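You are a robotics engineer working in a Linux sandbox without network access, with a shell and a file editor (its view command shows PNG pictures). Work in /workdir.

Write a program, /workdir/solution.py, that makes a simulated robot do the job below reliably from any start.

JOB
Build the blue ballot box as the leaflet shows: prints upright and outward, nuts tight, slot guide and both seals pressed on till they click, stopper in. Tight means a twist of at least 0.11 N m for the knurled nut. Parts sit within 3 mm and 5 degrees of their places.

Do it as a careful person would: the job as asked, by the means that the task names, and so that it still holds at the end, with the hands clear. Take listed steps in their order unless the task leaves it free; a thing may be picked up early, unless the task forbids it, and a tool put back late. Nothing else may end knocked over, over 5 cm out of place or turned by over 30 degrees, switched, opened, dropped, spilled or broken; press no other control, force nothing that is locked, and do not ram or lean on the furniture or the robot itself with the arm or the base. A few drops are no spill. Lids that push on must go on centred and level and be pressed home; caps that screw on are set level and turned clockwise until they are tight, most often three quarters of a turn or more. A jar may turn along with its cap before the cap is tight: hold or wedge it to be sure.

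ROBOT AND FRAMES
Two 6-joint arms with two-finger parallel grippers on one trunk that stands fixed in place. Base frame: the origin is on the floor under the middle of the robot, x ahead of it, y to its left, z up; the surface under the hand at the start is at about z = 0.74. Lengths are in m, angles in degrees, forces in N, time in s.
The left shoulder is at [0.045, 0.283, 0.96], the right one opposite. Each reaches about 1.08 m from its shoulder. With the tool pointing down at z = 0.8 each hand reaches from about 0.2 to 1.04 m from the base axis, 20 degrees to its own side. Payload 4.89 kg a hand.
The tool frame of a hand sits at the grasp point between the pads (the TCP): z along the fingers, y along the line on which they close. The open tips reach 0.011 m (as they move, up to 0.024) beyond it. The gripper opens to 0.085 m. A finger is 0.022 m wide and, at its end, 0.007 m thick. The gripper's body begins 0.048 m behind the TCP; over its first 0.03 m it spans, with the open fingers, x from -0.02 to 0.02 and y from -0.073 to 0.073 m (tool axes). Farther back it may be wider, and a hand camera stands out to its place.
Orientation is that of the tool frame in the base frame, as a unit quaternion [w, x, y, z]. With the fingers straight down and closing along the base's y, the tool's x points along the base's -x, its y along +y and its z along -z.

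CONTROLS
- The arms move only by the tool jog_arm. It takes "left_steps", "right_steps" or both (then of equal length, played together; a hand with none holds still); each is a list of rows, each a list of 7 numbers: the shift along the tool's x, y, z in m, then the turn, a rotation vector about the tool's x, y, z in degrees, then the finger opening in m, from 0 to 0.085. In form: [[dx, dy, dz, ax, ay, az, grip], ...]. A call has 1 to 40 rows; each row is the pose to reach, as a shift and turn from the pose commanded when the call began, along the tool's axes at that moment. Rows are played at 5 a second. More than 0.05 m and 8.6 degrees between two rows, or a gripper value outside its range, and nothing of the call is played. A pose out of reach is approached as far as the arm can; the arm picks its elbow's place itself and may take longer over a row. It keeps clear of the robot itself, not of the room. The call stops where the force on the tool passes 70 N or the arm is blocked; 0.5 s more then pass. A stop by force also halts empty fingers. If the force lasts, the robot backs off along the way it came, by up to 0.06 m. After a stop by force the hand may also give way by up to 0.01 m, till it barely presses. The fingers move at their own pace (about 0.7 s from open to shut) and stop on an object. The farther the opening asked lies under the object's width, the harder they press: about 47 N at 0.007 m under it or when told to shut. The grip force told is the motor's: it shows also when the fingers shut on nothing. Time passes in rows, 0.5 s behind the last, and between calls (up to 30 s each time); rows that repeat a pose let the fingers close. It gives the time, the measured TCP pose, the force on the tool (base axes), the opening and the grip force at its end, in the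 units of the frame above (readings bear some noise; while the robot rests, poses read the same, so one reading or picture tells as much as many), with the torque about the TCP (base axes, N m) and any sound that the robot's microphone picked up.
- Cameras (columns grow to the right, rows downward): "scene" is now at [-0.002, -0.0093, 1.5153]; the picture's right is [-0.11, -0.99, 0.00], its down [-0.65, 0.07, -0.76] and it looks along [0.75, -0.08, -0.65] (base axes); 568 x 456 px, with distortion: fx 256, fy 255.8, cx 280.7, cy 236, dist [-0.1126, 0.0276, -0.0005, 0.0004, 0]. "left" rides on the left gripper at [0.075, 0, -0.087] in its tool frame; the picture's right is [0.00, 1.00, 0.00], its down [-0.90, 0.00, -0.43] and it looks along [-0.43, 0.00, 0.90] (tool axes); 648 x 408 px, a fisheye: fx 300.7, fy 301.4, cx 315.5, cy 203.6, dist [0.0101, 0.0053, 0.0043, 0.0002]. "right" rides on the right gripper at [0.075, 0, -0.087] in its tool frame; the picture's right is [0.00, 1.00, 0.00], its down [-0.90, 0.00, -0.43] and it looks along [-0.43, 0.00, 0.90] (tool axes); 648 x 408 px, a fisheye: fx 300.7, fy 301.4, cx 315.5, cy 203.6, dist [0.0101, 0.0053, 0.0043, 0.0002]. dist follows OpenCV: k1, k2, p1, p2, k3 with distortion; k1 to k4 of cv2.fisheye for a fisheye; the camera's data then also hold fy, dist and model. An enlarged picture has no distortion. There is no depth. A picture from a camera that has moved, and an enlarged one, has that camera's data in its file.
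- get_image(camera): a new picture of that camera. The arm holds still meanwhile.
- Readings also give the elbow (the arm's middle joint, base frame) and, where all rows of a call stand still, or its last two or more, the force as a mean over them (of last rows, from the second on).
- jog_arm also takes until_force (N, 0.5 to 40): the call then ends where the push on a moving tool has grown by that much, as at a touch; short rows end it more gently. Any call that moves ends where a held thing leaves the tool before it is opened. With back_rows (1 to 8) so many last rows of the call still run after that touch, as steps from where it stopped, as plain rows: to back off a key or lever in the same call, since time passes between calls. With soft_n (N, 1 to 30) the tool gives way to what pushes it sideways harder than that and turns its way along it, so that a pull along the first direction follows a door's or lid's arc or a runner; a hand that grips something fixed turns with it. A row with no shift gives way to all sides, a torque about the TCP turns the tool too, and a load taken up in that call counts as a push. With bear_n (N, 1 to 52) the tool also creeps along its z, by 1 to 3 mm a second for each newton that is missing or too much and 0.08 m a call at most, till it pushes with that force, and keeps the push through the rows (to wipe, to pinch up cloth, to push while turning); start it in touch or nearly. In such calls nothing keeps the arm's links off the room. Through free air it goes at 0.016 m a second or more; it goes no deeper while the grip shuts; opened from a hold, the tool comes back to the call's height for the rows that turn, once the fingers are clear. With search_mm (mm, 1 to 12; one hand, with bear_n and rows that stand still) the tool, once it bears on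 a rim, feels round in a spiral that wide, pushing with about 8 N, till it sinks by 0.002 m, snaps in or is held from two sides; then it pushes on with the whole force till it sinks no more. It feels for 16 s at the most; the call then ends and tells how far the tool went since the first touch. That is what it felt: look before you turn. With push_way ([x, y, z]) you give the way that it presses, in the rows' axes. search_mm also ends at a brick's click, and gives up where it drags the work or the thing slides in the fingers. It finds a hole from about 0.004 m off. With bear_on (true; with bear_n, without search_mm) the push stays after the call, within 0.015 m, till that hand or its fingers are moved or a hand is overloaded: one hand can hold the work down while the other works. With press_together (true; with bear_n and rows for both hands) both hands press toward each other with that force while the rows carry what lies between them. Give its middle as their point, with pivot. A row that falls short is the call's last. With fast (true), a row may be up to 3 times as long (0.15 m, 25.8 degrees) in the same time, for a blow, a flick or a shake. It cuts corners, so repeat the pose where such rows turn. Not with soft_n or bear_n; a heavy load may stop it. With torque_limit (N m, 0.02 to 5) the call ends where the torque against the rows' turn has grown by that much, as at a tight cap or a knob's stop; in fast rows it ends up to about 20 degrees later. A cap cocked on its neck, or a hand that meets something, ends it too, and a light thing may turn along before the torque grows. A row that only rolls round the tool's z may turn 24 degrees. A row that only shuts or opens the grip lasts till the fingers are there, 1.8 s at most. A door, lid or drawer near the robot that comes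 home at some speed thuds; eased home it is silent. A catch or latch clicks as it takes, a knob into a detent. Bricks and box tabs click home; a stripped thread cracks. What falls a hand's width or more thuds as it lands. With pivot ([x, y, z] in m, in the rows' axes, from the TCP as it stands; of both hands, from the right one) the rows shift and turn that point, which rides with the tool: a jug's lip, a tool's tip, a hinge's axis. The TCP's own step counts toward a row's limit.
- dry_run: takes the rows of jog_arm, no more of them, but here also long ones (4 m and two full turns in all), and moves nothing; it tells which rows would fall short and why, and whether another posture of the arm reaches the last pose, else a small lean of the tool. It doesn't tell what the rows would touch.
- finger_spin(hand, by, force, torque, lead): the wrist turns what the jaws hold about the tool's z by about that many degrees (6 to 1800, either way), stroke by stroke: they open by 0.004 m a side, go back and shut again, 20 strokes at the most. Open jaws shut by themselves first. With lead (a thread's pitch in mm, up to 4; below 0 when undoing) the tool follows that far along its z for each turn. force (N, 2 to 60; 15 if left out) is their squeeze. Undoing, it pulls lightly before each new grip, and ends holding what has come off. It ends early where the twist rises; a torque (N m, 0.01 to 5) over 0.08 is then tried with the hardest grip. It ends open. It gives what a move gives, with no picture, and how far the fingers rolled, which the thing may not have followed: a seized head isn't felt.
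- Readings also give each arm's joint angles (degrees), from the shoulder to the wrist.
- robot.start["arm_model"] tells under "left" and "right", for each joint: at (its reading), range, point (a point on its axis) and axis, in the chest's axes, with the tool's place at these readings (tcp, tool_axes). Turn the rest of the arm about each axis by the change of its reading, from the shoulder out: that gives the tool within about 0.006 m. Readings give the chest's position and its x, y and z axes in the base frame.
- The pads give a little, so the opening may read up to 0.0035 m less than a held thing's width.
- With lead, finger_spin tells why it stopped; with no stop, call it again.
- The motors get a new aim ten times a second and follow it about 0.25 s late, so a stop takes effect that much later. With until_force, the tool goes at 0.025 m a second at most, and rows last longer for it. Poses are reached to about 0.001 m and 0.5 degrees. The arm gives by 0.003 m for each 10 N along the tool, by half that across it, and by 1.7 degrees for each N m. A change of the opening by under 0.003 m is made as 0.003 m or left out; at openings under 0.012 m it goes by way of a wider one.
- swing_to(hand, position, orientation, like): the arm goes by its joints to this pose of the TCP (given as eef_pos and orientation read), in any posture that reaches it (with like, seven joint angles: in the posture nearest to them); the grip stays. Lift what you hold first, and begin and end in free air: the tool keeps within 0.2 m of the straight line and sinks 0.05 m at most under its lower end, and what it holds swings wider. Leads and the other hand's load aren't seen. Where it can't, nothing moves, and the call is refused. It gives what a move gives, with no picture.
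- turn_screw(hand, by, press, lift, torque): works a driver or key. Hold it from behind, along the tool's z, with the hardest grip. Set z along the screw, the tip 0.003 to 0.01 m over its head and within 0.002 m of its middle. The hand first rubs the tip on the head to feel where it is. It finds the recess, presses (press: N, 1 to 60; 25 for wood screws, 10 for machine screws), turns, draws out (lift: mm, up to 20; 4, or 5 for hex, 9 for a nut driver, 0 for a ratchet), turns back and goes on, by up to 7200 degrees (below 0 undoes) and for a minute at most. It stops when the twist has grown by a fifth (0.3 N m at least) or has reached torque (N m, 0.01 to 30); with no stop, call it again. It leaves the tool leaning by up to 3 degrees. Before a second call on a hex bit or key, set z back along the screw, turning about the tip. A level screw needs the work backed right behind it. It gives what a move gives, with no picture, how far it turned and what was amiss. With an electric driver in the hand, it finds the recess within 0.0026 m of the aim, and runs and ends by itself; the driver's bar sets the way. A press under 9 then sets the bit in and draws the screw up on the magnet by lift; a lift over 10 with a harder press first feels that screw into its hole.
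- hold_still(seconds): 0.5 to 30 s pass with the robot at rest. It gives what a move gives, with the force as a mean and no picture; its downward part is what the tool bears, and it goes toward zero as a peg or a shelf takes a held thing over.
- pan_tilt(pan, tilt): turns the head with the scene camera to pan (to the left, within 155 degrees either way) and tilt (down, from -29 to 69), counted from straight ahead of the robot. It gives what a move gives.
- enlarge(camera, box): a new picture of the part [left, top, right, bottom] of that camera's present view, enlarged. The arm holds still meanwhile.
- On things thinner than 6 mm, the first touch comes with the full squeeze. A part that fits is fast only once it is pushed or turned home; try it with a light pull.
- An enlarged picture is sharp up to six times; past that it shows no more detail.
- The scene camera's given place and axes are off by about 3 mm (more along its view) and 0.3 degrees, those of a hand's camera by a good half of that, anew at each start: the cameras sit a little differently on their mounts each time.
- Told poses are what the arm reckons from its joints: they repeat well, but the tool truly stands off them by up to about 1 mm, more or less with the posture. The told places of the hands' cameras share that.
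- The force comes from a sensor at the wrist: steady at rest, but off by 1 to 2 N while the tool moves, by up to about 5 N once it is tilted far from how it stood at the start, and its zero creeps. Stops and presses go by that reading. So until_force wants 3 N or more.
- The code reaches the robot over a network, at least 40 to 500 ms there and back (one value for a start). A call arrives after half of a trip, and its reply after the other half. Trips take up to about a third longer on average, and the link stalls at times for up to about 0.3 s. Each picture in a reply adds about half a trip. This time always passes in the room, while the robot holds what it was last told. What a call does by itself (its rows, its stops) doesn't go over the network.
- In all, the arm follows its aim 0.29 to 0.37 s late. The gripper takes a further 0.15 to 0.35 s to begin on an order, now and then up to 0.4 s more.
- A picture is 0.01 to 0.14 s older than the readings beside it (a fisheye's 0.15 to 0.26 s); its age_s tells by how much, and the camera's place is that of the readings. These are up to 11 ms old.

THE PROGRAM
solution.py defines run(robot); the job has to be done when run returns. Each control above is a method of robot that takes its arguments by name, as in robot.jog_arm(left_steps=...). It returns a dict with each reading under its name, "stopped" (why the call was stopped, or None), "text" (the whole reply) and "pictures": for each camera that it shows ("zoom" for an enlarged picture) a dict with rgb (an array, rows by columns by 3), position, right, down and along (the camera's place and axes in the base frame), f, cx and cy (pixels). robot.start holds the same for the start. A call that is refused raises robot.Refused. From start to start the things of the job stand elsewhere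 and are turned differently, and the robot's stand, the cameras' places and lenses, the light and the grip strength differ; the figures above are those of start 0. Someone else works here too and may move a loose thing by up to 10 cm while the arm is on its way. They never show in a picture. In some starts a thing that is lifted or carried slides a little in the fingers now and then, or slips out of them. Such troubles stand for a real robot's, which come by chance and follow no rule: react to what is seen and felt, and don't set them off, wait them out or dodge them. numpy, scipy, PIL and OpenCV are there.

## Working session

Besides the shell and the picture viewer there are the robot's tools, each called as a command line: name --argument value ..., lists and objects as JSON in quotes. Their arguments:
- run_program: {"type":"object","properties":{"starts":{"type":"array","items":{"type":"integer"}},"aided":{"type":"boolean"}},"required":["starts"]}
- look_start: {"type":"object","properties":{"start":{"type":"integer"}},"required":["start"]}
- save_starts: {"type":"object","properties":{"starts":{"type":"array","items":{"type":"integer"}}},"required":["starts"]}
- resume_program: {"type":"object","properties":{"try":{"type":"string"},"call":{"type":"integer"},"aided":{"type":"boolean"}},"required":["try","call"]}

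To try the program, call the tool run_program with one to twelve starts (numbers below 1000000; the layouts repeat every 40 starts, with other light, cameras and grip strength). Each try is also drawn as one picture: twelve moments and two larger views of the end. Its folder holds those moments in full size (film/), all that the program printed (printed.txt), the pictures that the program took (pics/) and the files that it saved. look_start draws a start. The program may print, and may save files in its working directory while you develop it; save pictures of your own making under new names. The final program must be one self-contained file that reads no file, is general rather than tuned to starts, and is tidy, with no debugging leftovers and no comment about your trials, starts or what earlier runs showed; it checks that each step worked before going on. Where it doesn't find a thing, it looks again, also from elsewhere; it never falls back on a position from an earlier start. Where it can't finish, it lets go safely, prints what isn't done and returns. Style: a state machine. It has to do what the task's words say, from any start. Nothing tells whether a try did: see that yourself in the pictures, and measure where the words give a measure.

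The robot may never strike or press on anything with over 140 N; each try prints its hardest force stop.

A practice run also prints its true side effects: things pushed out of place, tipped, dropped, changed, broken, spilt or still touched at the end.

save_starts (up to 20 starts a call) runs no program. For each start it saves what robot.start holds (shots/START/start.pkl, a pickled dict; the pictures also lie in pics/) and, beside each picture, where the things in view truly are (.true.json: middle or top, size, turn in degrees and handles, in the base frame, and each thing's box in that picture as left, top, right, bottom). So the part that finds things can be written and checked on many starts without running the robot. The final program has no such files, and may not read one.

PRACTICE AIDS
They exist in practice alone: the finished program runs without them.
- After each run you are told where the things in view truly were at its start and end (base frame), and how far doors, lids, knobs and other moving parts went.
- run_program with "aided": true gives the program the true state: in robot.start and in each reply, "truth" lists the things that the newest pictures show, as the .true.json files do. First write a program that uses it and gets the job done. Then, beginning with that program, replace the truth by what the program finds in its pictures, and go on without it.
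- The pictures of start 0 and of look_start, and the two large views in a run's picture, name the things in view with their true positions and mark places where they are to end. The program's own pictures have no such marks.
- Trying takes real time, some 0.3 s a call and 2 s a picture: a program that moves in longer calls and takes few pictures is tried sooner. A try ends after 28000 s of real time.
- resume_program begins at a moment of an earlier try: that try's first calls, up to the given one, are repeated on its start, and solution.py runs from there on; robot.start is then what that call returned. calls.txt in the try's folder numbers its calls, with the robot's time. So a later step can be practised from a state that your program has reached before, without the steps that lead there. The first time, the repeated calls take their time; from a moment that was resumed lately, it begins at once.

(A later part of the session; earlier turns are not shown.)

run_program --starts '[1015,1016,1017,1019,1020,1021,1022,1023,1025,1026]'

```text
start 1015: the program ran to its end; ended at 2125 s after 512 calls; force stops 1, the hardest at 70 N; side effects: bu guide on the floor; bu rest was pushed out of place; picture: runs/032_start1015/film.png
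truly, at the start (base frame, m): ballot box base middle [0.834, -0.135, 0.816], turned 110.0 degrees; corner post middle [0.653, 0.208, 0.805], turned -84.0 degrees; corner post middle [0.658, 0.152, 0.805], turned -84.0 degrees; corner post middle [0.664, 0.096, 0.805], turned -84.0 degrees; corner post middle [0.669, 0.041, 0.805], turned -84.0 degrees; window panel middle [0.829, 0.127, 0.803], turned -87.0 degrees; window panel middle [0.865, 0.129, 0.803], turned -87.0 degrees; printed panel middle [0.901, 0.131, 0.803], turned -87.0 degrees; printed panel middle [0.937, 0.133, 0.803], turned -87.0 degrees; ballot box top plate middle [0.88, -0.386, 0.76], turned -92.0 degrees; slot stopper middle [0.788, -0.526, 0.757], turned -175.0 degrees; slot guide middle [0.69, -0.364, 0.749], turned 20.0 degrees; knurled nut middle [0.666, -0.168, 0.747], turned -60.0 degrees; red seal middle [0.702, -0.569, 0.748], turned -164.0 degrees; knurled nut middle [0.652, -0.108, 0.747], turned 127.0 degrees; red seal middle [0.671, -0.298, 0.748], turned 11.0 degrees
truly, at the end (base frame, m): ballot box base middle [0.811, -0.136, 0.816], turned 110.0 degrees; corner post middle [0.84, -0.029, 0.805], turned -71.0 degrees; corner post middle [0.781, -0.243, 0.805], turned -70.0 degrees; corner post middle [0.903, -0.198, 0.805], turned -71.0 degrees; corner post middle [0.718, -0.074, 0.805], turned -69.0 degrees; window panel middle [0.779, -0.051, 0.805], turned -160.0 degrees; window panel middle [0.842, -0.221, 0.805], turned -160.0 degrees; printed panel middle [0.872, -0.113, 0.805], turned 111.0 degrees; printed panel middle [0.75, -0.158, 0.805], turned -69.0 degrees; ballot box top plate middle [0.669, 0.058, 0.76], turned 96.0 degrees; slot stopper middle [0.785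, -0.719, 0.754], turned 140.0 degrees; slot guide middle [0.745, -0.115, 0.009], turned 154.0 degrees; knurled nut middle [0.666, -0.168, 0.747], turned -60.0 degrees; red seal middle [0.702, -0.569, 0.748], turned -164.0 degrees; knurled nut middle [0.652, -0.108, 0.747], turned 127.0 degrees; red seal middle [0.645, -0.641, 0.748], turned -33.0 degrees
PANELS: the printed has left the fingers
PANELS: no hand can get at the printed panel
PANELS: no hand can get at the printed panel
PANELS: no hand can get at the printed panel
PANELS: no hand can get at the printed panel
PANELS: the printed has left the fingers
RECOVER: no printed is to be seen
Not done: 1 x printed, 1 x top, 4 x nut, 2 x seal, 1 x guide, 1 x stopper
 512 2125.3 end wall 3881 cpu 1111

start 1016: the program ran to its end; ended at 1104 s after 316 calls; force stops 0; side effects: none; picture: runs/032_start1016/film.png
truly, at the start (base frame, m): ballot box base middle [0.872, -0.18, 0.816], turned -101.0 degrees; corner post middle [0.642, 0.062, 0.805], turned -76.0 degrees; corner post middle [0.656, 0.008, 0.805], turned -76.0 degrees; corner post middle [0.669, -0.047, 0.805], turned -76.0 degrees; corner post middle [0.683, -0.101, 0.805], turned -76.0 degrees; window panel middle [0.809, 0.041, 0.803], turned -64.0 degrees; window panel middle [0.841, 0.057, 0.803], turned -64.0 degrees; printed panel middle [0.874, 0.073, 0.803], turned -64.0 degrees; printed panel middle [0.906, 0.089, 0.803], turned -64.0 degrees; ballot box top plate middle [0.991, -0.476, 0.76], turned 113.0 degrees; slot stopper middle [0.638, -0.514, 0.754], turned -144.0 degrees; slot guide middle [0.693, -0.382, 0.749], turned -91.0 degrees; knurled nut middle [0.732, -0.249, 0.747], turned -155.0 degrees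; red seal middle [0.652, -0.331, 0.748], turned 32.0 degrees; knurled nut middle [0.702, -0.186, 0.747], turned 110.0 degrees; red seal middle [0.649, -0.676, 0.748], turned 48.0 degrees
truly, at the end (base frame, m): ballot box base middle [0.812, -0.215, 0.816], turned -101.0 degrees; corner post middle [0.893, -0.139, 0.805], turned -101.0 degrees; corner post middle [0.732, -0.292, 0.805], turned -101.0 degrees; corner post middle [0.86, -0.316, 0.805], turned -101.0 degrees; corner post middle [0.764, -0.115, 0.805], turned -99.0 degrees; window panel middle [0.829, -0.126, 0.805], turned 169.0 degrees; window panel middle [0.795, -0.304, 0.805], turned 170.0 degrees; printed panel middle [0.876, -0.228, 0.805], turned 79.0 degrees; printed panel middle [0.749, -0.204, 0.805], turned -100.0 degrees; ballot box top plate middle [0.991, -0.476, 0.76], turned 113.0 degrees; slot stopper middle [0.638, -0.514, 0.754], turned -144.0 degrees; slot guide middle [0.748, -0.719, 0.749], turned 134.0 degrees; knurled nut middle [0.646, -0.24, 0.747], turned -157.0 degrees; red seal middle [0.885, -0.561, 0.748], turned 31.0 degrees; knurled nut middle [0.702, -0.186, 0.747], turned 110.0 degrees; red seal middle [0.649, -0.676, 0.748], turned 48.0 degrees
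PANELS: the printed has left the fingers
PANELS: no hand can get at the printed panel
PANELS: no hand can get at the printed panel
PANELS: the printed panel is hemmed in
PANELS: the printed panel is hemmed in
PANELS: the printed panel is hemmed in
PANELS: the printed panel is hemmed in
PANELS: the printed panel is hemmed in
Not done: 1 x printed, 1 x top, 4 x nut, 2 x seal, 1 x guide, 1 x stopper
 316 1104.0 end wall 2437 cpu 531

start 1017: the program ran to its end; ended at 1265 s after 353 calls; force stops 0; side effects: none; picture: runs/032_start1017/film.png
truly, at the start (base frame, m): ballot box base middle [0.787, -0.168, 0.816], turned -93.0 degrees; corner post middle [0.71, 0.19, 0.805], turned -95.0 degrees; corner post middle [0.705, 0.134, 0.805], turned -95.0 degrees; corner post middle [0.701, 0.078, 0.805], turned -95.0 degrees; corner post middle [0.696, 0.023, 0.805], turned -95.0 degrees; window panel middle [0.782, 0.054, 0.803], turned -92.0 degrees; window panel middle [0.818, 0.053, 0.803], turned -92.0 degrees; printed panel middle [0.854, 0.052, 0.803], turned -92.0 degrees; printed panel middle [0.89, 0.051, 0.803], turned -92.0 degrees; ballot box top plate middle [0.9, -0.404, 0.76], turned -87.0 degrees; slot stopper middle [0.718, -0.543, 0.761], turned -63.0 degrees; slot guide middle [0.737, -0.376, 0.749], turned 69.0 degrees; knurled nut middle [0.631, -0.366, 0.747], turned 171.0 degrees; red seal middle [0.712, -0.653, 0.748], turned 112.0 degrees; red seal middle [0.755, -0.644, 0.748], turned -34.0 degrees; knurled nut middle [0.659, -0.287, 0.747], turned 159.0 degrees
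truly, at the end (base frame, m): ballot box base middle [0.788, -0.168, 0.816], turned -93.0 degrees; corner post middle [0.857, -0.082, 0.805], turned -94.0 degrees; corner post middle [0.719, -0.254, 0.805], turned -92.0 degrees; corner post middle [0.848, -0.261, 0.805], turned -91.0 degrees; corner post middle [0.727, -0.075, 0.805], turned -92.0 degrees; window panel middle [0.792, -0.078, 0.805], turned 177.0 degrees; window panel middle [0.783, -0.257, 0.805], turned 177.0 degrees; printed panel middle [0.852, -0.171, 0.805], turned 87.0 degrees; printed panel middle [0.782, 0.184, 0.757], turned -93.0 degrees; ballot box top plate middle [0.9, -0.404, 0.76], turned -87.0 degrees; slot stopper middle [0.718, -0.543, 0.761], turned -63.0 degrees; slot guide middle [0.908, -0.641, 0.749], turned -21.0 degrees; knurled nut middle [0.631, -0.366, 0.747], turned 171.0 degrees; red seal middle [0.712, -0.653, 0.748], turned 112.0 degrees; knurled nut middle [0.766, -0.479, 0.747], turned -69.0 degrees; red seal middle [0.755, -0.644, 0.748], turned -34.0 degrees
PANELS: the printed has left the fingers
PANELS: no hand can get at the printed panel
PANELS: no hand can get at the printed panel
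PANELS: no hand can get at the printed panel
PANELS: no hand can get at the printed panel
PANELS: no hand can get at the printed panel
PANELS: no hand can get at the printed panel
PANELS: no hand can get at the printed panel
Not done: 1 x printed, 1 x top, 4 x nut, 2 x seal, 1 x guide, 1 x stopper
 353 1265.3 end wall 2816 cpu 688

start 1019: the program ran to its end; ended at 1368 s after 383 calls; force stops 0; side effects: none; picture: runs/032_start1019/film.png
truly, at the start (base frame, m): ballot box base middle [0.813, -0.142, 0.816], turned -92.0 degrees; corner post middle [0.72, 0.245, 0.805], turned -94.0 degrees; corner post middle [0.716, 0.189, 0.805], turned -94.0 degrees; corner post middle [0.712, 0.133, 0.805], turned -94.0 degrees; corner post middle [0.708, 0.077, 0.805], turned -94.0 degrees; window panel middle [0.827, 0.14, 0.803], turned -62.0 degrees; window panel middle [0.859, 0.156, 0.803], turned -62.0 degrees; printed panel middle [0.891, 0.173, 0.803], turned -62.0 degrees; printed panel middle [0.923, 0.19, 0.803], turned -62.0 degrees; ballot box top plate middle [0.861, -0.395, 0.76], turned -93.0 degrees; slot stopper middle [0.883, -0.546, 0.754], turned -169.0 degrees; slot guide middle [0.679, -0.36, 0.749], turned -92.0 degrees; knurled nut middle [0.689, -0.204, 0.747], turned -27.0 degrees; red seal middle [0.732, -0.347, 0.748], turned -32.0 degrees; knurled nut middle [0.653, -0.054, 0.747], turned 59.0 degrees; red seal middle [0.682, -0.527, 0.748], turned -121.0 degrees
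truly, at the end (base frame, m): ballot box base middle [0.801, -0.152, 0.816], turned -91.0 degrees; corner post middle [0.868, -0.063, 0.805], turned -1.0 degrees; corner post middle [0.734, -0.24, 0.805], turned -86.0 degrees; corner post middle [0.864, -0.243, 0.805], turned -95.0 degrees; corner post middle [0.739, -0.06, 0.805], turned -92.0 degrees; window panel middle [0.803, -0.061, 0.805], turned 179.0 degrees; window panel middle [0.799, -0.241, 0.805], turned 178.0 degrees; printed panel middle [0.725, -0.041, 0.795], turned -118.0 degrees; printed panel middle [0.922, 0.19, 0.803], turned -62.0 degrees; ballot box top plate middle [0.861, -0.395, 0.76], turned -93.0 degrees; slot stopper middle [0.883, -0.546, 0.754], turned -169.0 degrees; slot guide middle [0.668, -0.719, 0.749], turned -47.0 degrees; knurled nut middle [0.686, -0.599, 0.747], turned -71.0 degrees; red seal middle [0.925, -0.6, 0.748], turned -32.0 degrees; knurled nut middle [0.653, -0.054, 0.747], turned 59.0 degrees; red seal middle [0.682, -0.527, 0.748], turned -121.0 degrees
POSTS: the post has left the fingers
POSTS: the post has left the fingers
PANELS: the printed has left the fingers
PANELS: the printed panel is hemmed in
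PANELS: no hand can get at the printed panel
PANELS: no hand can get at the printed panel
PANELS: no hand can get at the printed panel
PANELS: no hand can get at the printed panel
PANELS: no hand can get at the printed panel
PANELS: no hand can get at the printed panel
Not done: 2 x printed, 1 x top, 4 x nut, 2 x seal, 1 x guide, 1 x stopper
 383 1367.5 end wall 2797 cpu 709

start 1020: the program ran to its end; ended at 596 s after 245 calls; force stops 0; side effects: none; picture: runs/032_start1020/film.png
truly, at the start (base frame, m): ballot box base middle [0.805, -0.098, 0.816], turned 175.0 degrees; corner post middle [0.718, 0.232, 0.805], turned -93.0 degrees; corner post middle [0.715, 0.176, 0.805], turned -93.0 degrees; corner post middle [0.712, 0.12, 0.805], turned -93.0 degrees; corner post middle [0.709, 0.064, 0.805], turned -93.0 degrees; window panel middle [0.841, 0.112, 0.803], turned -90.0 degrees; window panel middle [0.877, 0.112, 0.803], turned -90.0 degrees; printed panel middle [0.913, 0.112, 0.803], turned -90.0 degrees; printed panel middle [0.949, 0.112, 0.803], turned -90.0 degrees; ballot box top plate middle [0.893, -0.364, 0.76], turned -78.0 degrees; slot stopper middle [0.812, -0.566, 0.754], turned -117.0 degrees; slot guide middle [0.638, -0.219, 0.749], turned 78.0 degrees; knurled nut middle [0.719, -0.287, 0.747], turned -168.0 degrees; red seal middle [0.632, -0.492, 0.748], turned -148.0 degrees; knurled nut middle [0.737, -0.36, 0.747], turned -81.0 degrees; red seal middle [0.629, -0.318, 0.748], turned -168.0 degrees
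truly, at the end (base frame, m): ballot box base middle [0.748, -0.074, 0.816], turned 174.0 degrees; corner post middle [0.665, 0.0, 0.805], turned -98.0 degrees; corner post middle [0.831, -0.148, 0.805], turned -96.0 degrees; corner post middle [0.845, -0.018, 0.805], turned -96.0 degrees; corner post middle [0.651, -0.129, 0.805], turned -95.0 degrees; window panel middle [0.658, -0.064, 0.805], turned -96.0 degrees; window panel middle [0.837, -0.083, 0.805], turned -96.0 degrees; printed panel middle [0.756, -0.009, 0.805], turned 174.0 degrees; printed panel middle [0.741, -0.139, 0.805], turned -6.0 degrees; ballot box top plate middle [0.893, -0.364, 0.76], turned -78.0 degrees; slot stopper middle [0.812, -0.566, 0.754], turned -117.0 degrees; slot guide middle [0.638, -0.219, 0.749], turned 78.0 degrees; knurled nut middle [0.719, -0.287, 0.747], turned -168.0 degrees; red seal middle [0.632, -0.492, 0.748], turned -148.0 degrees; knurled nut middle [0.737, -0.36, 0.747], turned -81.0 degrees; red seal middle [0.629, -0.318, 0.748], turned -168.0 degrees
PANELS: the window has left the fingers
 245  596.3 end wall 1225 cpu 140

start 1021: the program ran to its end; ended at 744 s after 264 calls; force stops 0; side effects: bu panel1 is still touched; picture: runs/032_start1021/film.png
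truly, at the start (base frame, m): ballot box base middle [0.832, -0.145, 0.816], turned -79.0 degrees; corner post middle [0.737, 0.263, 0.805], turned -98.0 degrees; corner post middle [0.729, 0.208, 0.805], turned -98.0 degrees; corner post middle [0.721, 0.152, 0.805], turned -98.0 degrees; corner post middle [0.714, 0.097, 0.805], turned -98.0 degrees; window panel middle [0.825, 0.153, 0.803], turned -83.0 degrees; window panel middle [0.861, 0.157, 0.803], turned -83.0 degrees; printed panel middle [0.897, 0.161, 0.803], turned -83.0 degrees; printed panel middle [0.932, 0.166, 0.803], turned -83.0 degrees; ballot box top plate middle [0.878, -0.41, 0.76], turned -102.0 degrees; slot stopper middle [0.608, -0.472, 0.754], turned 93.0 degrees; slot guide middle [0.962, -0.213, 0.749], turned 90.0 degrees; knurled nut middle [0.65, -0.404, 0.747], turned -130.0 degrees; red seal middle [0.7, -0.28, 0.748], turned -100.0 degrees; knurled nut middle [0.757, 0.023, 0.747], turned 146.0 degrees; red seal middle [0.623, -0.617, 0.748], turned 67.0 degrees
truly, at the end (base frame, m): ballot box base middle [0.798, -0.145, 0.816], turned -79.0 degrees; corner post middle [0.844, -0.045, 0.805], turned -83.0 degrees; corner post middle [0.751, -0.246, 0.805], turned -79.0 degrees; corner post middle [0.88, -0.221, 0.805], turned -79.0 degrees; corner post middle [0.717, -0.07, 0.805], turned -79.0 degrees; window panel middle [0.78, -0.057, 0.805], turned -169.0 degrees; window panel middle [0.623, -0.356, 0.795], turned -108.0 degrees; printed panel middle [0.897, 0.048, 0.751], turned -94.0 degrees; printed panel middle [0.974, 0.064, 0.748], turned -94.0 degrees; ballot box top plate middle [0.878, -0.41, 0.76], turned -102.0 degrees; slot stopper middle [0.608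, -0.472, 0.754], turned 93.0 degrees; slot guide middle [0.828, -0.68, 0.749], turned -45.0 degrees; knurled nut middle [0.845, -0.561, 0.747], turned -127.0 degrees; red seal middle [0.687, -0.479, 0.748], turned -100.0 degrees; knurled nut middle [0.757, 0.023, 0.747], turned 146.0 degrees; red seal middle [0.623, -0.617, 0.748], turned 67.0 degrees
POSTS: the post has left the fingers
PANELS: the window has left the fingers
PANELS: the window has been moved
PANELS: the window has left the fingers
PANELS: the left hand has no free way
RECOVER: the left hand can't get there
RECOVER: the left hand can't get there
RECOVER: the left hand can't get there
RECOVER: the left hand can't get there
the left hand can't get there
the left hand has no free way
the left hand has no free way
Not done: 1 x window, 2 x printed, 1 x top, 4 x nut, 2 x seal, 1 x guide, 1 x stopper
 264  744.4 end wall 1431 cpu 253

start 1022: the program ran to its end; ended at 1878 s after 517 calls; force stops 0; side effects: bu panel3 on the floor; bu lid on the floor; bu seal0 on the floor; bu rest was pushed out of place; picture: runs/032_start1022/film.png
truly, at the start (base frame, m): ballot box base middle [0.783, -0.104, 0.816], turned -97.0 degrees; corner post middle [0.651, 0.242, 0.805], turned -82.0 degrees; corner post middle [0.659, 0.186, 0.805], turned -82.0 degrees; corner post middle [0.666, 0.131, 0.805], turned -82.0 degrees; corner post middle [0.674, 0.075, 0.805], turned -82.0 degrees; window panel middle [0.797, 0.122, 0.803], turned -85.0 degrees; window panel middle [0.833, 0.125, 0.803], turned -85.0 degrees; printed panel middle [0.868, 0.128, 0.803], turned -85.0 degrees; printed panel middle [0.904, 0.131, 0.803], turned -85.0 degrees; ballot box top plate middle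 [0.915, -0.411, 0.76], turned -96.0 degrees; slot stopper middle [0.768, -0.614, 0.754], turned 145.0 degrees; slot guide middle [0.78, -0.31, 0.749], turned -99.0 degrees; knurled nut middle [0.732, -0.381, 0.747], turned 5.0 degrees; red seal middle [0.648, -0.165, 0.748], turned 23.0 degrees; knurled nut middle [0.684, -0.569, 0.747], turned 91.0 degrees; red seal middle [0.731, -0.689, 0.748], turned -60.0 degrees
truly, at the end (base frame, m): ballot box base middle [0.771, -0.105, 0.816], turned -97.0 degrees; corner post middle [0.846, -0.024, 0.805], turned -97.0 degrees; corner post middle [0.696, -0.187, 0.805], turned -97.0 degrees; corner post middle [0.825, -0.202, 0.805], turned -96.0 degrees; corner post middle [0.718, -0.008, 0.805], turned -96.0 degrees; window panel middle [0.783, -0.015, 0.805], turned 173.0 degrees; window panel middle [0.761, -0.195, 0.805], turned 173.0 degrees; printed panel middle [0.835, -0.113, 0.805], turned 83.0 degrees; printed panel middle [0.975, -0.334, 0.001], turned -59.0 degrees; ballot box top plate middle [0.07, -0.776, 0.013], turned 64.0 degrees; slot stopper middle [0.768, -0.614, 0.754], turned 145.0 degrees; slot guide middle [0.908, -0.64, 0.749], turned 172.0 degrees; knurled nut middle [0.926, -0.559, 0.747], turned 7.0 degrees; red seal middle [0.075, -0.769, 0.008], turned 81.0 degrees; knurled nut middle [0.684, -0.569, 0.747], turned 91.0 degrees; red seal middle [0.731, -0.689, 0.748], turned -60.0 degrees
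PANELS: the printed has left the fingers
PANELS: no hand can get at the printed panel
PANELS: no hand can get at the printed panel
PANELS: no hand can get at the printed panel
PANELS: no hand can get at the printed panel
PANELS: row 4 steps farther than a row can; nothing moved
PANELS: no printed is to be seen
Not done: 1 x printed, 1 x top, 4 x nut, 2 x seal, 1 x guide, 1 x stopper
 516 1878.4 end wall 3523 cpu 898

start 1023: the program ran to its end; ended at 585 s after 244 calls; force stops 0; side effects: none; picture: runs/032_start1023/film.png
truly, at the start (base frame, m): ballot box base middle [0.779, -0.125, 0.816], turned 85.0 degrees; corner post middle [0.671, 0.223, 0.805], turned -71.0 degrees; corner post middle [0.689, 0.17, 0.805], turned -71.0 degrees; corner post middle [0.707, 0.117, 0.805], turned -71.0 degrees; corner post middle [0.725, 0.064, 0.805], turned -71.0 degrees; window panel middle [0.817, 0.088, 0.803], turned -85.0 degrees; window panel middle [0.852, 0.091, 0.803], turned -85.0 degrees; printed panel middle [0.888, 0.094, 0.803], turned -85.0 degrees; printed panel middle [0.924, 0.097, 0.803], turned -85.0 degrees; ballot box top plate middle [0.961, -0.514, 0.76], turned -152.0 degrees; slot stopper middle [0.63, -0.415, 0.754], turned 97.0 degrees; slot guide middle [0.731, -0.32, 0.749], turned -103.0 degrees; knurled nut middle [0.635, -0.259, 0.747], turned 76.0 degrees; red seal middle [0.731, -0.597, 0.748], turned 155.0 degrees; knurled nut middle [0.816, -0.305, 0.747], turned 148.0 degrees; red seal middle [0.793, -0.362, 0.748], turned -151.0 degrees
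truly, at the end (base frame, m): ballot box base middle [0.779, -0.125, 0.816], turned 85.0 degrees; corner post middle [0.851, -0.041, 0.805], turned -95.0 degrees; corner post middle [0.707, -0.21, 0.805], turned -94.0 degrees; corner post middle [0.837, -0.221, 0.805], turned -96.0 degrees; corner post middle [0.721, -0.031, 0.805], turned -95.0 degrees; window panel middle [0.787, -0.035, 0.805], turned -4.0 degrees; window panel middle [0.772, -0.216, 0.805], turned 175.0 degrees; printed panel middle [0.844, -0.13, 0.805], turned 86.0 degrees; printed panel middle [0.713, -0.12, 0.805], turned -94.0 degrees; ballot box top plate middle [0.961, -0.514, 0.76], turned -152.0 degrees; slot stopper middle [0.63, -0.415, 0.754], turned 97.0 degrees; slot guide middle [0.731, -0.32, 0.749], turned -103.0 degrees; knurled nut middle [0.635, -0.259, 0.747], turned 76.0 degrees; knurled nut middle [0.816, -0.305, 0.747], turned 148.0 degrees; red seal middle [0.793, -0.362, 0.748], turned -151.0 degrees; knurled nut middle [0.656, -0.18, 0.747], turned 175.0 degrees
PANELS: the window has left the fingers
PANELS: the window has been moved
PANELS: the printed has been moved
PANELS: the printed has been moved
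 244  584.6 end wall 1212 cpu 132

start 1025: the program ran to its end; ended at 1071 s after 303 calls; force stops 0; side effects: none; picture: runs/032_start1025/film.png
truly, at the start (base frame, m): ballot box base middle [0.788, -0.223, 0.816], turned -97.0 degrees; corner post middle [0.731, 0.139, 0.805], turned -100.0 degrees; corner post middle [0.721, 0.084, 0.805], turned -100.0 degrees; corner post middle [0.711, 0.028, 0.805], turned -100.0 degrees; corner post middle [0.701, -0.027, 0.805], turned -100.0 degrees; window panel middle [0.857, 0.019, 0.803], turned -62.0 degrees; window panel middle [0.888, 0.036, 0.803], turned -62.0 degrees; printed panel middle [0.92, 0.053, 0.803], turned -62.0 degrees; printed panel middle [0.952, 0.07, 0.803], turned -62.0 degrees; ballot box top plate middle [0.965, -0.591, 0.76], turned -16.0 degrees; slot stopper middle [0.829, -0.739, 0.754], turned 12.0 degrees; slot guide middle [0.97, -0.296, 0.749], turned 62.0 degrees; knurled nut middle [0.79, -0.376, 0.747], turned 86.0 degrees; red seal middle [0.731, -0.436, 0.748], turned 163.0 degrees; knurled nut middle [0.71, -0.597, 0.747], turned -171.0 degrees; red seal middle [0.728, -0.508, 0.748], turned -135.0 degrees
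truly, at the end (base frame, m): ballot box base middle [0.789, -0.223, 0.816], turned -97.0 degrees; corner post middle [0.864, -0.141, 0.805], turned -94.0 degrees; corner post middle [0.713, -0.304, 0.805], turned -99.0 degrees; corner post middle [0.842, -0.32, 0.805], turned -97.0 degrees; corner post middle [0.736, -0.126, 0.805], turned -103.0 degrees; window panel middle [0.8, -0.135, 0.805], turned 174.0 degrees; window panel middle [0.778, -0.313, 0.805], turned 173.0 degrees; printed panel middle [0.853, -0.231, 0.805], turned 83.0 degrees; printed panel middle [0.747, 0.011, 0.761], turned -93.0 degrees; ballot box top plate middle [0.965, -0.591, 0.76], turned -16.0 degrees; slot stopper middle [0.829, -0.739, 0.754], turned 12.0 degrees; slot guide middle [0.97, -0.296, 0.749], turned 62.0 degrees; knurled nut middle [0.79, -0.376, 0.747], turned 86.0 degrees; red seal middle [0.731, -0.436, 0.748], turned 163.0 degrees; knurled nut middle [0.71, -0.597, 0.747], turned -171.0 degrees; red seal middle [0.728, -0.508, 0.748], turned -135.0 degrees
PANELS: the printed has left the fingers
PANELS: the printed panel is hemmed in
PANELS: the printed panel is hemmed in
PANELS: the printed panel is hemmed in
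PANELS: the printed panel is hemmed in
PANELS: the printed panel is hemmed in
PANELS: the printed panel is hemmed in
PANELS: the printed panel is hemmed in
Not done: 1 x printed, 1 x top, 4 x nut, 2 x seal, 1 x guide, 1 x stopper
 303 1071.4 end wall 2428 cpu 561

start 1026: the program ran to its end; ended at 660 s after 257 calls; force stops 0; side effects: none; picture: runs/032_start1026/film.png
truly, at the start (base frame, m): ballot box base middle [0.914, -0.117, 0.816], turned -158.0 degrees; corner post middle [0.748, 0.234, 0.805], turned -97.0 degrees; corner post middle [0.741, 0.178, 0.805], turned -97.0 degrees; corner post middle [0.735, 0.122, 0.805], turned -97.0 degrees; corner post middle [0.728, 0.067, 0.805], turned -97.0 degrees; window panel middle [0.866, 0.135, 0.803], turned -80.0 degrees; window panel middle [0.902, 0.141, 0.803], turned -80.0 degrees; printed panel middle [0.937, 0.147, 0.803], turned -80.0 degrees; printed panel middle [0.973, 0.153, 0.803], turned -80.0 degrees; ballot box top plate middle [0.966, -0.373, 0.76], turned -87.0 degrees; slot stopper middle [0.677, -0.503, 0.754], turned 79.0 degrees; slot guide middle [0.807, -0.34, 0.749], turned -61.0 degrees; knurled nut middle [0.659, -0.134, 0.747], turned 62.0 degrees; red seal middle [0.715, -0.424, 0.748], turned 27.0 degrees; knurled nut middle [0.692, -0.317, 0.747], turned 21.0 degrees; red seal middle [0.792, -0.599, 0.748], turned 92.0 degrees
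truly, at the end (base frame, m): ballot box base middle [0.796, -0.176, 0.816], turned -149.0 degrees; corner post middle [0.906, -0.184, 0.805], turned -149.0 degrees; corner post middle [0.685, -0.167, 0.805], turned -60.0 degrees; corner post middle [0.753, -0.278, 0.805], turned -59.0 degrees; corner post middle [0.838, -0.073, 0.805], turned -58.0 degrees; window panel middle [0.872, -0.128, 0.805], turned -58.0 degrees; window panel middle [0.719, -0.222, 0.805], turned 121.0 degrees; printed panel middle [0.83, -0.231, 0.805], turned 32.0 degrees; printed panel middle [0.762, -0.12, 0.805], turned -148.0 degrees; ballot box top plate middle [0.966, -0.373, 0.76], turned -87.0 degrees; slot stopper middle [0.677, -0.503, 0.754], turned 79.0 degrees; slot guide middle [0.807, -0.34, 0.749], turned -61.0 degrees; knurled nut middle [0.659, -0.134, 0.747], turned 62.0 degrees; red seal middle [0.715, -0.424, 0.748], turned 27.0 degrees; knurled nut middle [0.692, -0.317, 0.747], turned 21.0 degrees; red seal middle [0.792, -0.599, 0.748], turned 92.0 degrees
PANELS: the window has left the fingers
PANELS: the left hand has no free way
 257  659.1 end wall 1318 cpu 148
```

```bash
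cd /workdir; for s in 1015 1016 1022; do echo "== $s"; grep -n "" runs/032_start$s/trace.txt | sed -n '/DROPPED\|has left the/,$p' | cut -d: -f2- | grep -E "DROPPED|TROUBLE|fallen|tow|put_aside|stand_by|pinch" | tr -s ' ' | cut -c1-150 | head -14; done
```

```text
== 1015
 199 493.1 DROPPED printed row 12 of 14 0.7492 -0.1591 0.8717 yaw -69.39 lean 0.17
 201 496.3 TROUBLE the printed has left the fingers | check_load < _dropping_travel < go < align < fit < fit_next < step
 206 508.6 fallen printed ['v54'] hints 1 1.10 0.7734 -0.1168 0.7491 yaw -65.51 lean 21.91 cpu 13.8
 212 534.2 fallen printed ['v55', 'v56', 'v57'] hints 2 0.09 0.7495 -0.1573 0.7501 yaw -69.41 lean 0.10 cpu 18.1
 212 534.2 fallen printed ['v54'] hints 1 0.72 0.8828 -0.2787 0.7445 yaw -3.14 lean 87.04 cpu 12.2
 219 579.7 fallen printed ['v58', 'v59', 'v60'] hints 1 0.23 0.8816 -0.2803 0.7425 yaw -1.62 lean 90.19 cpu 18.5
 219 579.7 tow 0.8816 -0.2803 0.7425 yaw -1.62 lean 90.19
 219 579.7 put_aside nut 0.6530 -0.4358 0.7401 yaw -0.00 lean 0.00
 219 579.7 stand_by right nut at 0.6530 -0.4358 0.7401 yaw -0.00 lean 0.00 tilt 0 spare 14
 223 610.6 pinch -> gap 0.0188
 230 625.0 tow 0.8816 -0.2803 0.7425 yaw -1.62 lean 90.19
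 230 625.0 put_aside seal 0.6711 -0.2982 0.7400 yaw 89.97 lean 0.00
 230 625.0 stand_by right seal at 0.6711 -0.2982 0.7400 yaw 89.97 lean 0.00 tilt 0 spare 14
 234 636.5 pinch -> gap 0.0156
== 1016
 208 530.5 DROPPED printed row 11 of 15 0.7482 -0.2037 0.8714 yaw -100.29 lean 0.08
 210 533.8 TROUBLE the printed has left the fingers | check_load < _dropping_travel < go < align < fit < fit_next < step
 215 545.1 fallen printed ['v57'] hints 1 1.36 0.7878 -0.2185 0.7394 yaw -100.61 lean 41.81 cpu 13.8
 221 568.3 fallen printed ['v58', 'v59', 'v60'] hints 2 0.14 0.7482 -0.2057 0.7500 yaw -100.41 lean 0.21 cpu 22.0
 221 568.3 fallen printed ['v57'] hints 1 0.12 0.8688 -0.3499 0.7360 yaw 174.95 lean 24.12 cpu 11.4
 223 603.2 fallen printed ['v61'] hints 1 0.14 0.8728 -0.4060 0.7500 yaw -165.51 lean 30.79 cpu 9.1
 225 616.6 fallen printed ['v62'] hints 1 0.45 0.9329 -0.3745 0.7512 yaw 56.40 lean 43.64 cpu 9.7
 231 639.0 fallen printed ['v63', 'v64', 'v65'] hints 1 0.37 0.9951 -0.4778 0.7380 yaw -157.31 lean 90.18 cpu 15.2
 231 639.0 tow 0.9951 -0.4778 0.7380 yaw -157.31 lean 90.18
 231 639.0 put_aside seal 0.6516 -0.3298 0.7398 yaw 89.99 lean 0.01
 231 639.0 stand_by right seal at 0.6516 -0.3298 0.7398 yaw 89.99 lean 0.01 tilt 0 spare 14
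 235 668.7 pinch -> gap 0.0160
 242 684.0 tow 0.9951 -0.4778 0.7380 yaw -157.31 lean 90.18
 242 684.0 put_aside guide 0.6922 -0.3814 0.7399 yaw 89.25 lean 0.00
== 1022
 195 480.8 DROPPED printed row 4 of 12 0.7057 -0.0972 0.9314 yaw -96.99 lean 0.15
 197 483.9 TROUBLE the printed has left the fingers | check_load < _dropping_travel < go < align < fit < fit_next < step
 202 495.2 fallen printed ['v54'] hints 1 0.53 0.6958 -0.0773 0.7338 yaw -96.28 lean 10.12 cpu 10.3
 209 521.2 fallen printed ['v55', 'v56', 'v57'] hints 2 0.21 0.8019 -0.0909 0.7398 yaw -97.19 lean 89.53 cpu 11.9
 209 521.2 fallen printed ['v54'] hints 1 0.22 0.8407 -0.3249 0.7415 yaw -96.43 lean 90.00 cpu 7.9
 215 554.2 fallen printed ['v58', 'v59', 'v60'] hints 1 0.83 0.9456 -0.3920 0.7415 yaw 84.03 lean 89.89 cpu 15.9
 215 554.2 tow 0.9456 -0.3920 0.7415 yaw 84.03 lean 89.89
 215 554.2 put_aside nut 0.6899 -0.2633 0.7398 yaw 0.00 lean 0.00
 215 554.2 stand_by right nut at 0.6899 -0.2633 0.7398 yaw 0.00 lean 0.00 tilt 0 spare 14
 220 589.7 pinch -> gap 0.0184
 227 606.5 tow 0.9456 -0.3920 0.7415 yaw 84.03 lean 89.89
 227 606.5 put_aside nut 0.7321 -0.3821 0.7399 yaw -0.00 lean 0.00
 227 606.5 stand_by right nut at 0.7321 -0.3821 0.7399 yaw -0.00 lean 0.00 tilt 0 spare 14
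 231 620.9 pinch -> gap 0.0184
```

```bash
cd /workdir && for s in 1017 1019 1025 1021; do echo "== $s"; cat runs/032_start$s/trace.txt | sed -n '/DROPPED \(pr\|wi\)/,$p' | grep -E "DROPPED|TROUBLE|fallen|tow|put_aside|stand_by|pinch|!" | tr -s ' ' | cut -c1-150 | head -$([ $s = 1021 ] && echo 22 || echo 9); done
```

```text
== 1017
 194 453.7 DROPPED printed row 2 of 9 0.7704 0.0508 0.8754 yaw -90.52 lean 0.15
 196 456.6 TROUBLE the printed has left the fingers | check_load < _dropping_travel < go < present < pass_panel < passing < fetch < fit < fit_next < s
 203 473.5 fallen printed ['v52'] hints 27 0.91 0.7864 -0.1687 0.7515 yaw 176.88 lean 90.01 cpu 23.6
 211 515.6 fallen printed ['v53', 'v54', 'v55'] hints 1 0.03 0.7903 -0.1115 0.7509 yaw -3.15 lean 90.11 cpu 17.9
 211 515.6 fallen printed ['v52'] hints 27 0.59 0.8355 0.1823 0.7558 yaw -92.70 lean 90.41 cpu 20.2
 218 562.3 fallen printed ['v56', 'v57', 'v58'] hints 1 0.11 0.7256 0.1863 0.7567 yaw 87.47 lean 90.15 cpu 13.1
 220 578.6 fallen printed ['v59'] hints 27 0.09 0.9299 -0.1785 0.8346 yaw 131.76 lean 105.88 cpu 8.7
 222 591.1 fallen printed ['v60'] hints 27 0.06 0.9269 -0.1824 0.8388 yaw -86.22 lean 129.49 cpu 9.5
 224 603.0 fallen printed ['v61'] hints 27 0.00 0.7816 0.0902 0.7480 yaw -91.70 lean 0.27 cpu 7.6
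== 1019
 249 673.2 DROPPED printed row 4 of 31 0.7507 0.0187 0.9329 yaw -121.63 lean 0.22
 251 676.1 TROUBLE the printed has left the fingers | check_load < _dropping_travel < go < align < fit < fit_next < step
 257 691.8 fallen printed ['v65'] hints 1 0.32 0.8002 -0.1976 0.7515 yaw -1.31 lean 90.01 cpu 12.9
 265 723.3 fallen printed ['v66', 'v67', 'v68'] hints 1 0.13 0.8991 -0.0726 0.8364 yaw -0.61 lean 89.79 cpu 16.1
 265 723.3 fallen printed ['v65'] hints 1 0.08 0.7493 -0.0348 0.8131 yaw 154.35 lean 72.19 cpu 11.1
 268 758.2 fallen printed ['v69'] hints 1 0.15 0.8407 -0.0881 0.7221 yaw 179.99 lean 35.54 cpu 10.7
 277 788.6 fallen printed ['v70', 'v71', 'v72'] hints 1 0.11 0.8822 -0.1613 0.7549 yaw -91.71 lean 6.21 cpu 17.8
 277 788.6 fallen printed ['v69'] hints 1 0.07 0.9714 -0.1133 0.7937 yaw -171.38 lean 98.30 cpu 9.2
 280 824.4 fallen printed ['v73'] hints 1 0.01 0.8663 -0.1308 0.7415 yaw 77.77 lean 45.02 cpu 7.6
== 1025
 193 459.7 DROPPED printed row 3 of 15 0.7448 -0.0639 0.9315 yaw -91.89 lean 0.16
 195 462.7 TROUBLE the printed has left the fingers | check_load < _dropping_travel < go < align < fit < fit_next < step
 200 473.8 fallen printed ['v52'] hints 1 0.96 0.7891 -0.2251 0.7515 yaw -7.08 lean 90.00 cpu 7.7
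 206 493.5 fallen printed ['v53', 'v54', 'v55'] hints 1 0.04 0.8017 -0.1378 0.7595 yaw 173.27 lean 89.59 cpu 17.4
 206 493.5 fallen printed ['v52'] hints 1 0.00 0.7448 -0.0638 0.9315 yaw -91.89 lean 0.16 cpu 0.8
 208 514.9 fallen printed ['v56'] hints 1 0.26 0.7864 -0.2523 0.7462 yaw -7.67 lean 53.45 cpu 1.8
 214 526.4 fallen printed ['v57', 'v58', 'v59'] hints 1 0.09 0.8067 -0.2471 0.7829 yaw 83.22 lean 110.02 cpu 12.8
 214 526.4 fallen printed ['v56'] hints 1 0.00 0.7448 -0.0638 0.9315 yaw -91.89 lean 0.16 cpu 0.9
 216 543.3 fallen printed ['v60'] hints 1 -0.00 0.7448 -0.0638 0.9315 yaw -91.89 lean 0.16 cpu 0.8
== 1021
 200 547.9 DROPPED window row 11 of 18 0.8155 -0.2321 0.9320 yaw -168.43 lean 0.15
 202 550.8 TROUBLE the window has left the fingers | check_load < _dropping_travel < go < align < fit < fit_next < step
 207 559.9 fallen window ['v55'] hints 1 1.97 0.8879 -0.3658 0.7490 yaw -118.08 lean 90.95 cpu 11.2
 214 586.0 fallen window ['v56', 'v57', 'v58'] hints 1 1.29 0.7929 -0.3158 0.7457 yaw 61.63 lean 89.99 cpu 18.5
 214 586.0 tow 0.7929 -0.3158 0.7457 yaw 61.63 lean 89.99
 214 586.0 put_aside nut 0.6510 -0.4033 0.7400 yaw -0.00 lean 0.00
 214 586.0 stand_by right nut at 0.6510 -0.4033 0.7400 yaw -0.00 lean 0.00 tilt 0 spare 14
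 218 618.5 pinch -> gap 0.0183
 223 629.8 ! right row 9 (right hand): touch [-0.5 0.4 0.3] z 0.7677 gap 0.0183
 225 633.2 tow 0.7929 -0.3158 0.7457 yaw 61.63 lean 89.99
 225 633.2 put_aside seal 0.7011 -0.2797 0.7401 yaw 90.00 lean 0.01
 225 633.2 stand_by right seal at 0.7011 -0.2797 0.7401 yaw 90.00 lean 0.01 tilt 10 spare 14
 229 647.3 pinch -> gap 0.0159
 234 657.8 ! right row 10 (right hand): touch [-0.3 0.1 0.8] z 0.7709 gap 0.0159
 236 661.0 tow 0.7929 -0.3158 0.7457 yaw 61.63 lean 89.99
 238 667.7 ! right row 16 (right hand): touch [-0.2 1.1 0.7] z 0.7698 gap 0.0408
 251 699.0 fallen window ['v63', 'v64', 'v65'] hints 1 1.60 0.5911 -0.3270 0.7419 yaw 62.09 lean 89.95 cpu 16.4
 252 720.3 stand_by left window at 0.5911 -0.3270 0.7419 yaw 62.09 lean 89.95 tilt 45 spare 19
 257 733.8 pinch -> gap 0.0147
 259 739.0 TROUBLE the left hand has no free way | go < present < pass_panel < passing < fetch < fit < fit_next < step
 260 740.4 TROUBLE the left hand can't get there | play < arrive < shift < draw_back < recover < step
 261 741.3 TROUBLE the left hand can't get there | play < arrive < shift < draw_back < recover < step
```

```bash
cd /workdir && OMP_NUM_THREADS=1 python3 dev/lv.py 032_start1015:54:r 032_start1016:57:r 032_start1022:54:r 032_start1017:52:r 032_start1019:65:r 032_start1025:52:r && python3 -c "
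import cv2; im=cv2.imread('/tmp/m.png'); cv2.imwrite('/tmp/m.png', cv2.resize(im,None,fx=0.8,fy=0.8,interpolation=cv2.INTER_AREA))"
```

```text
(no output)
```

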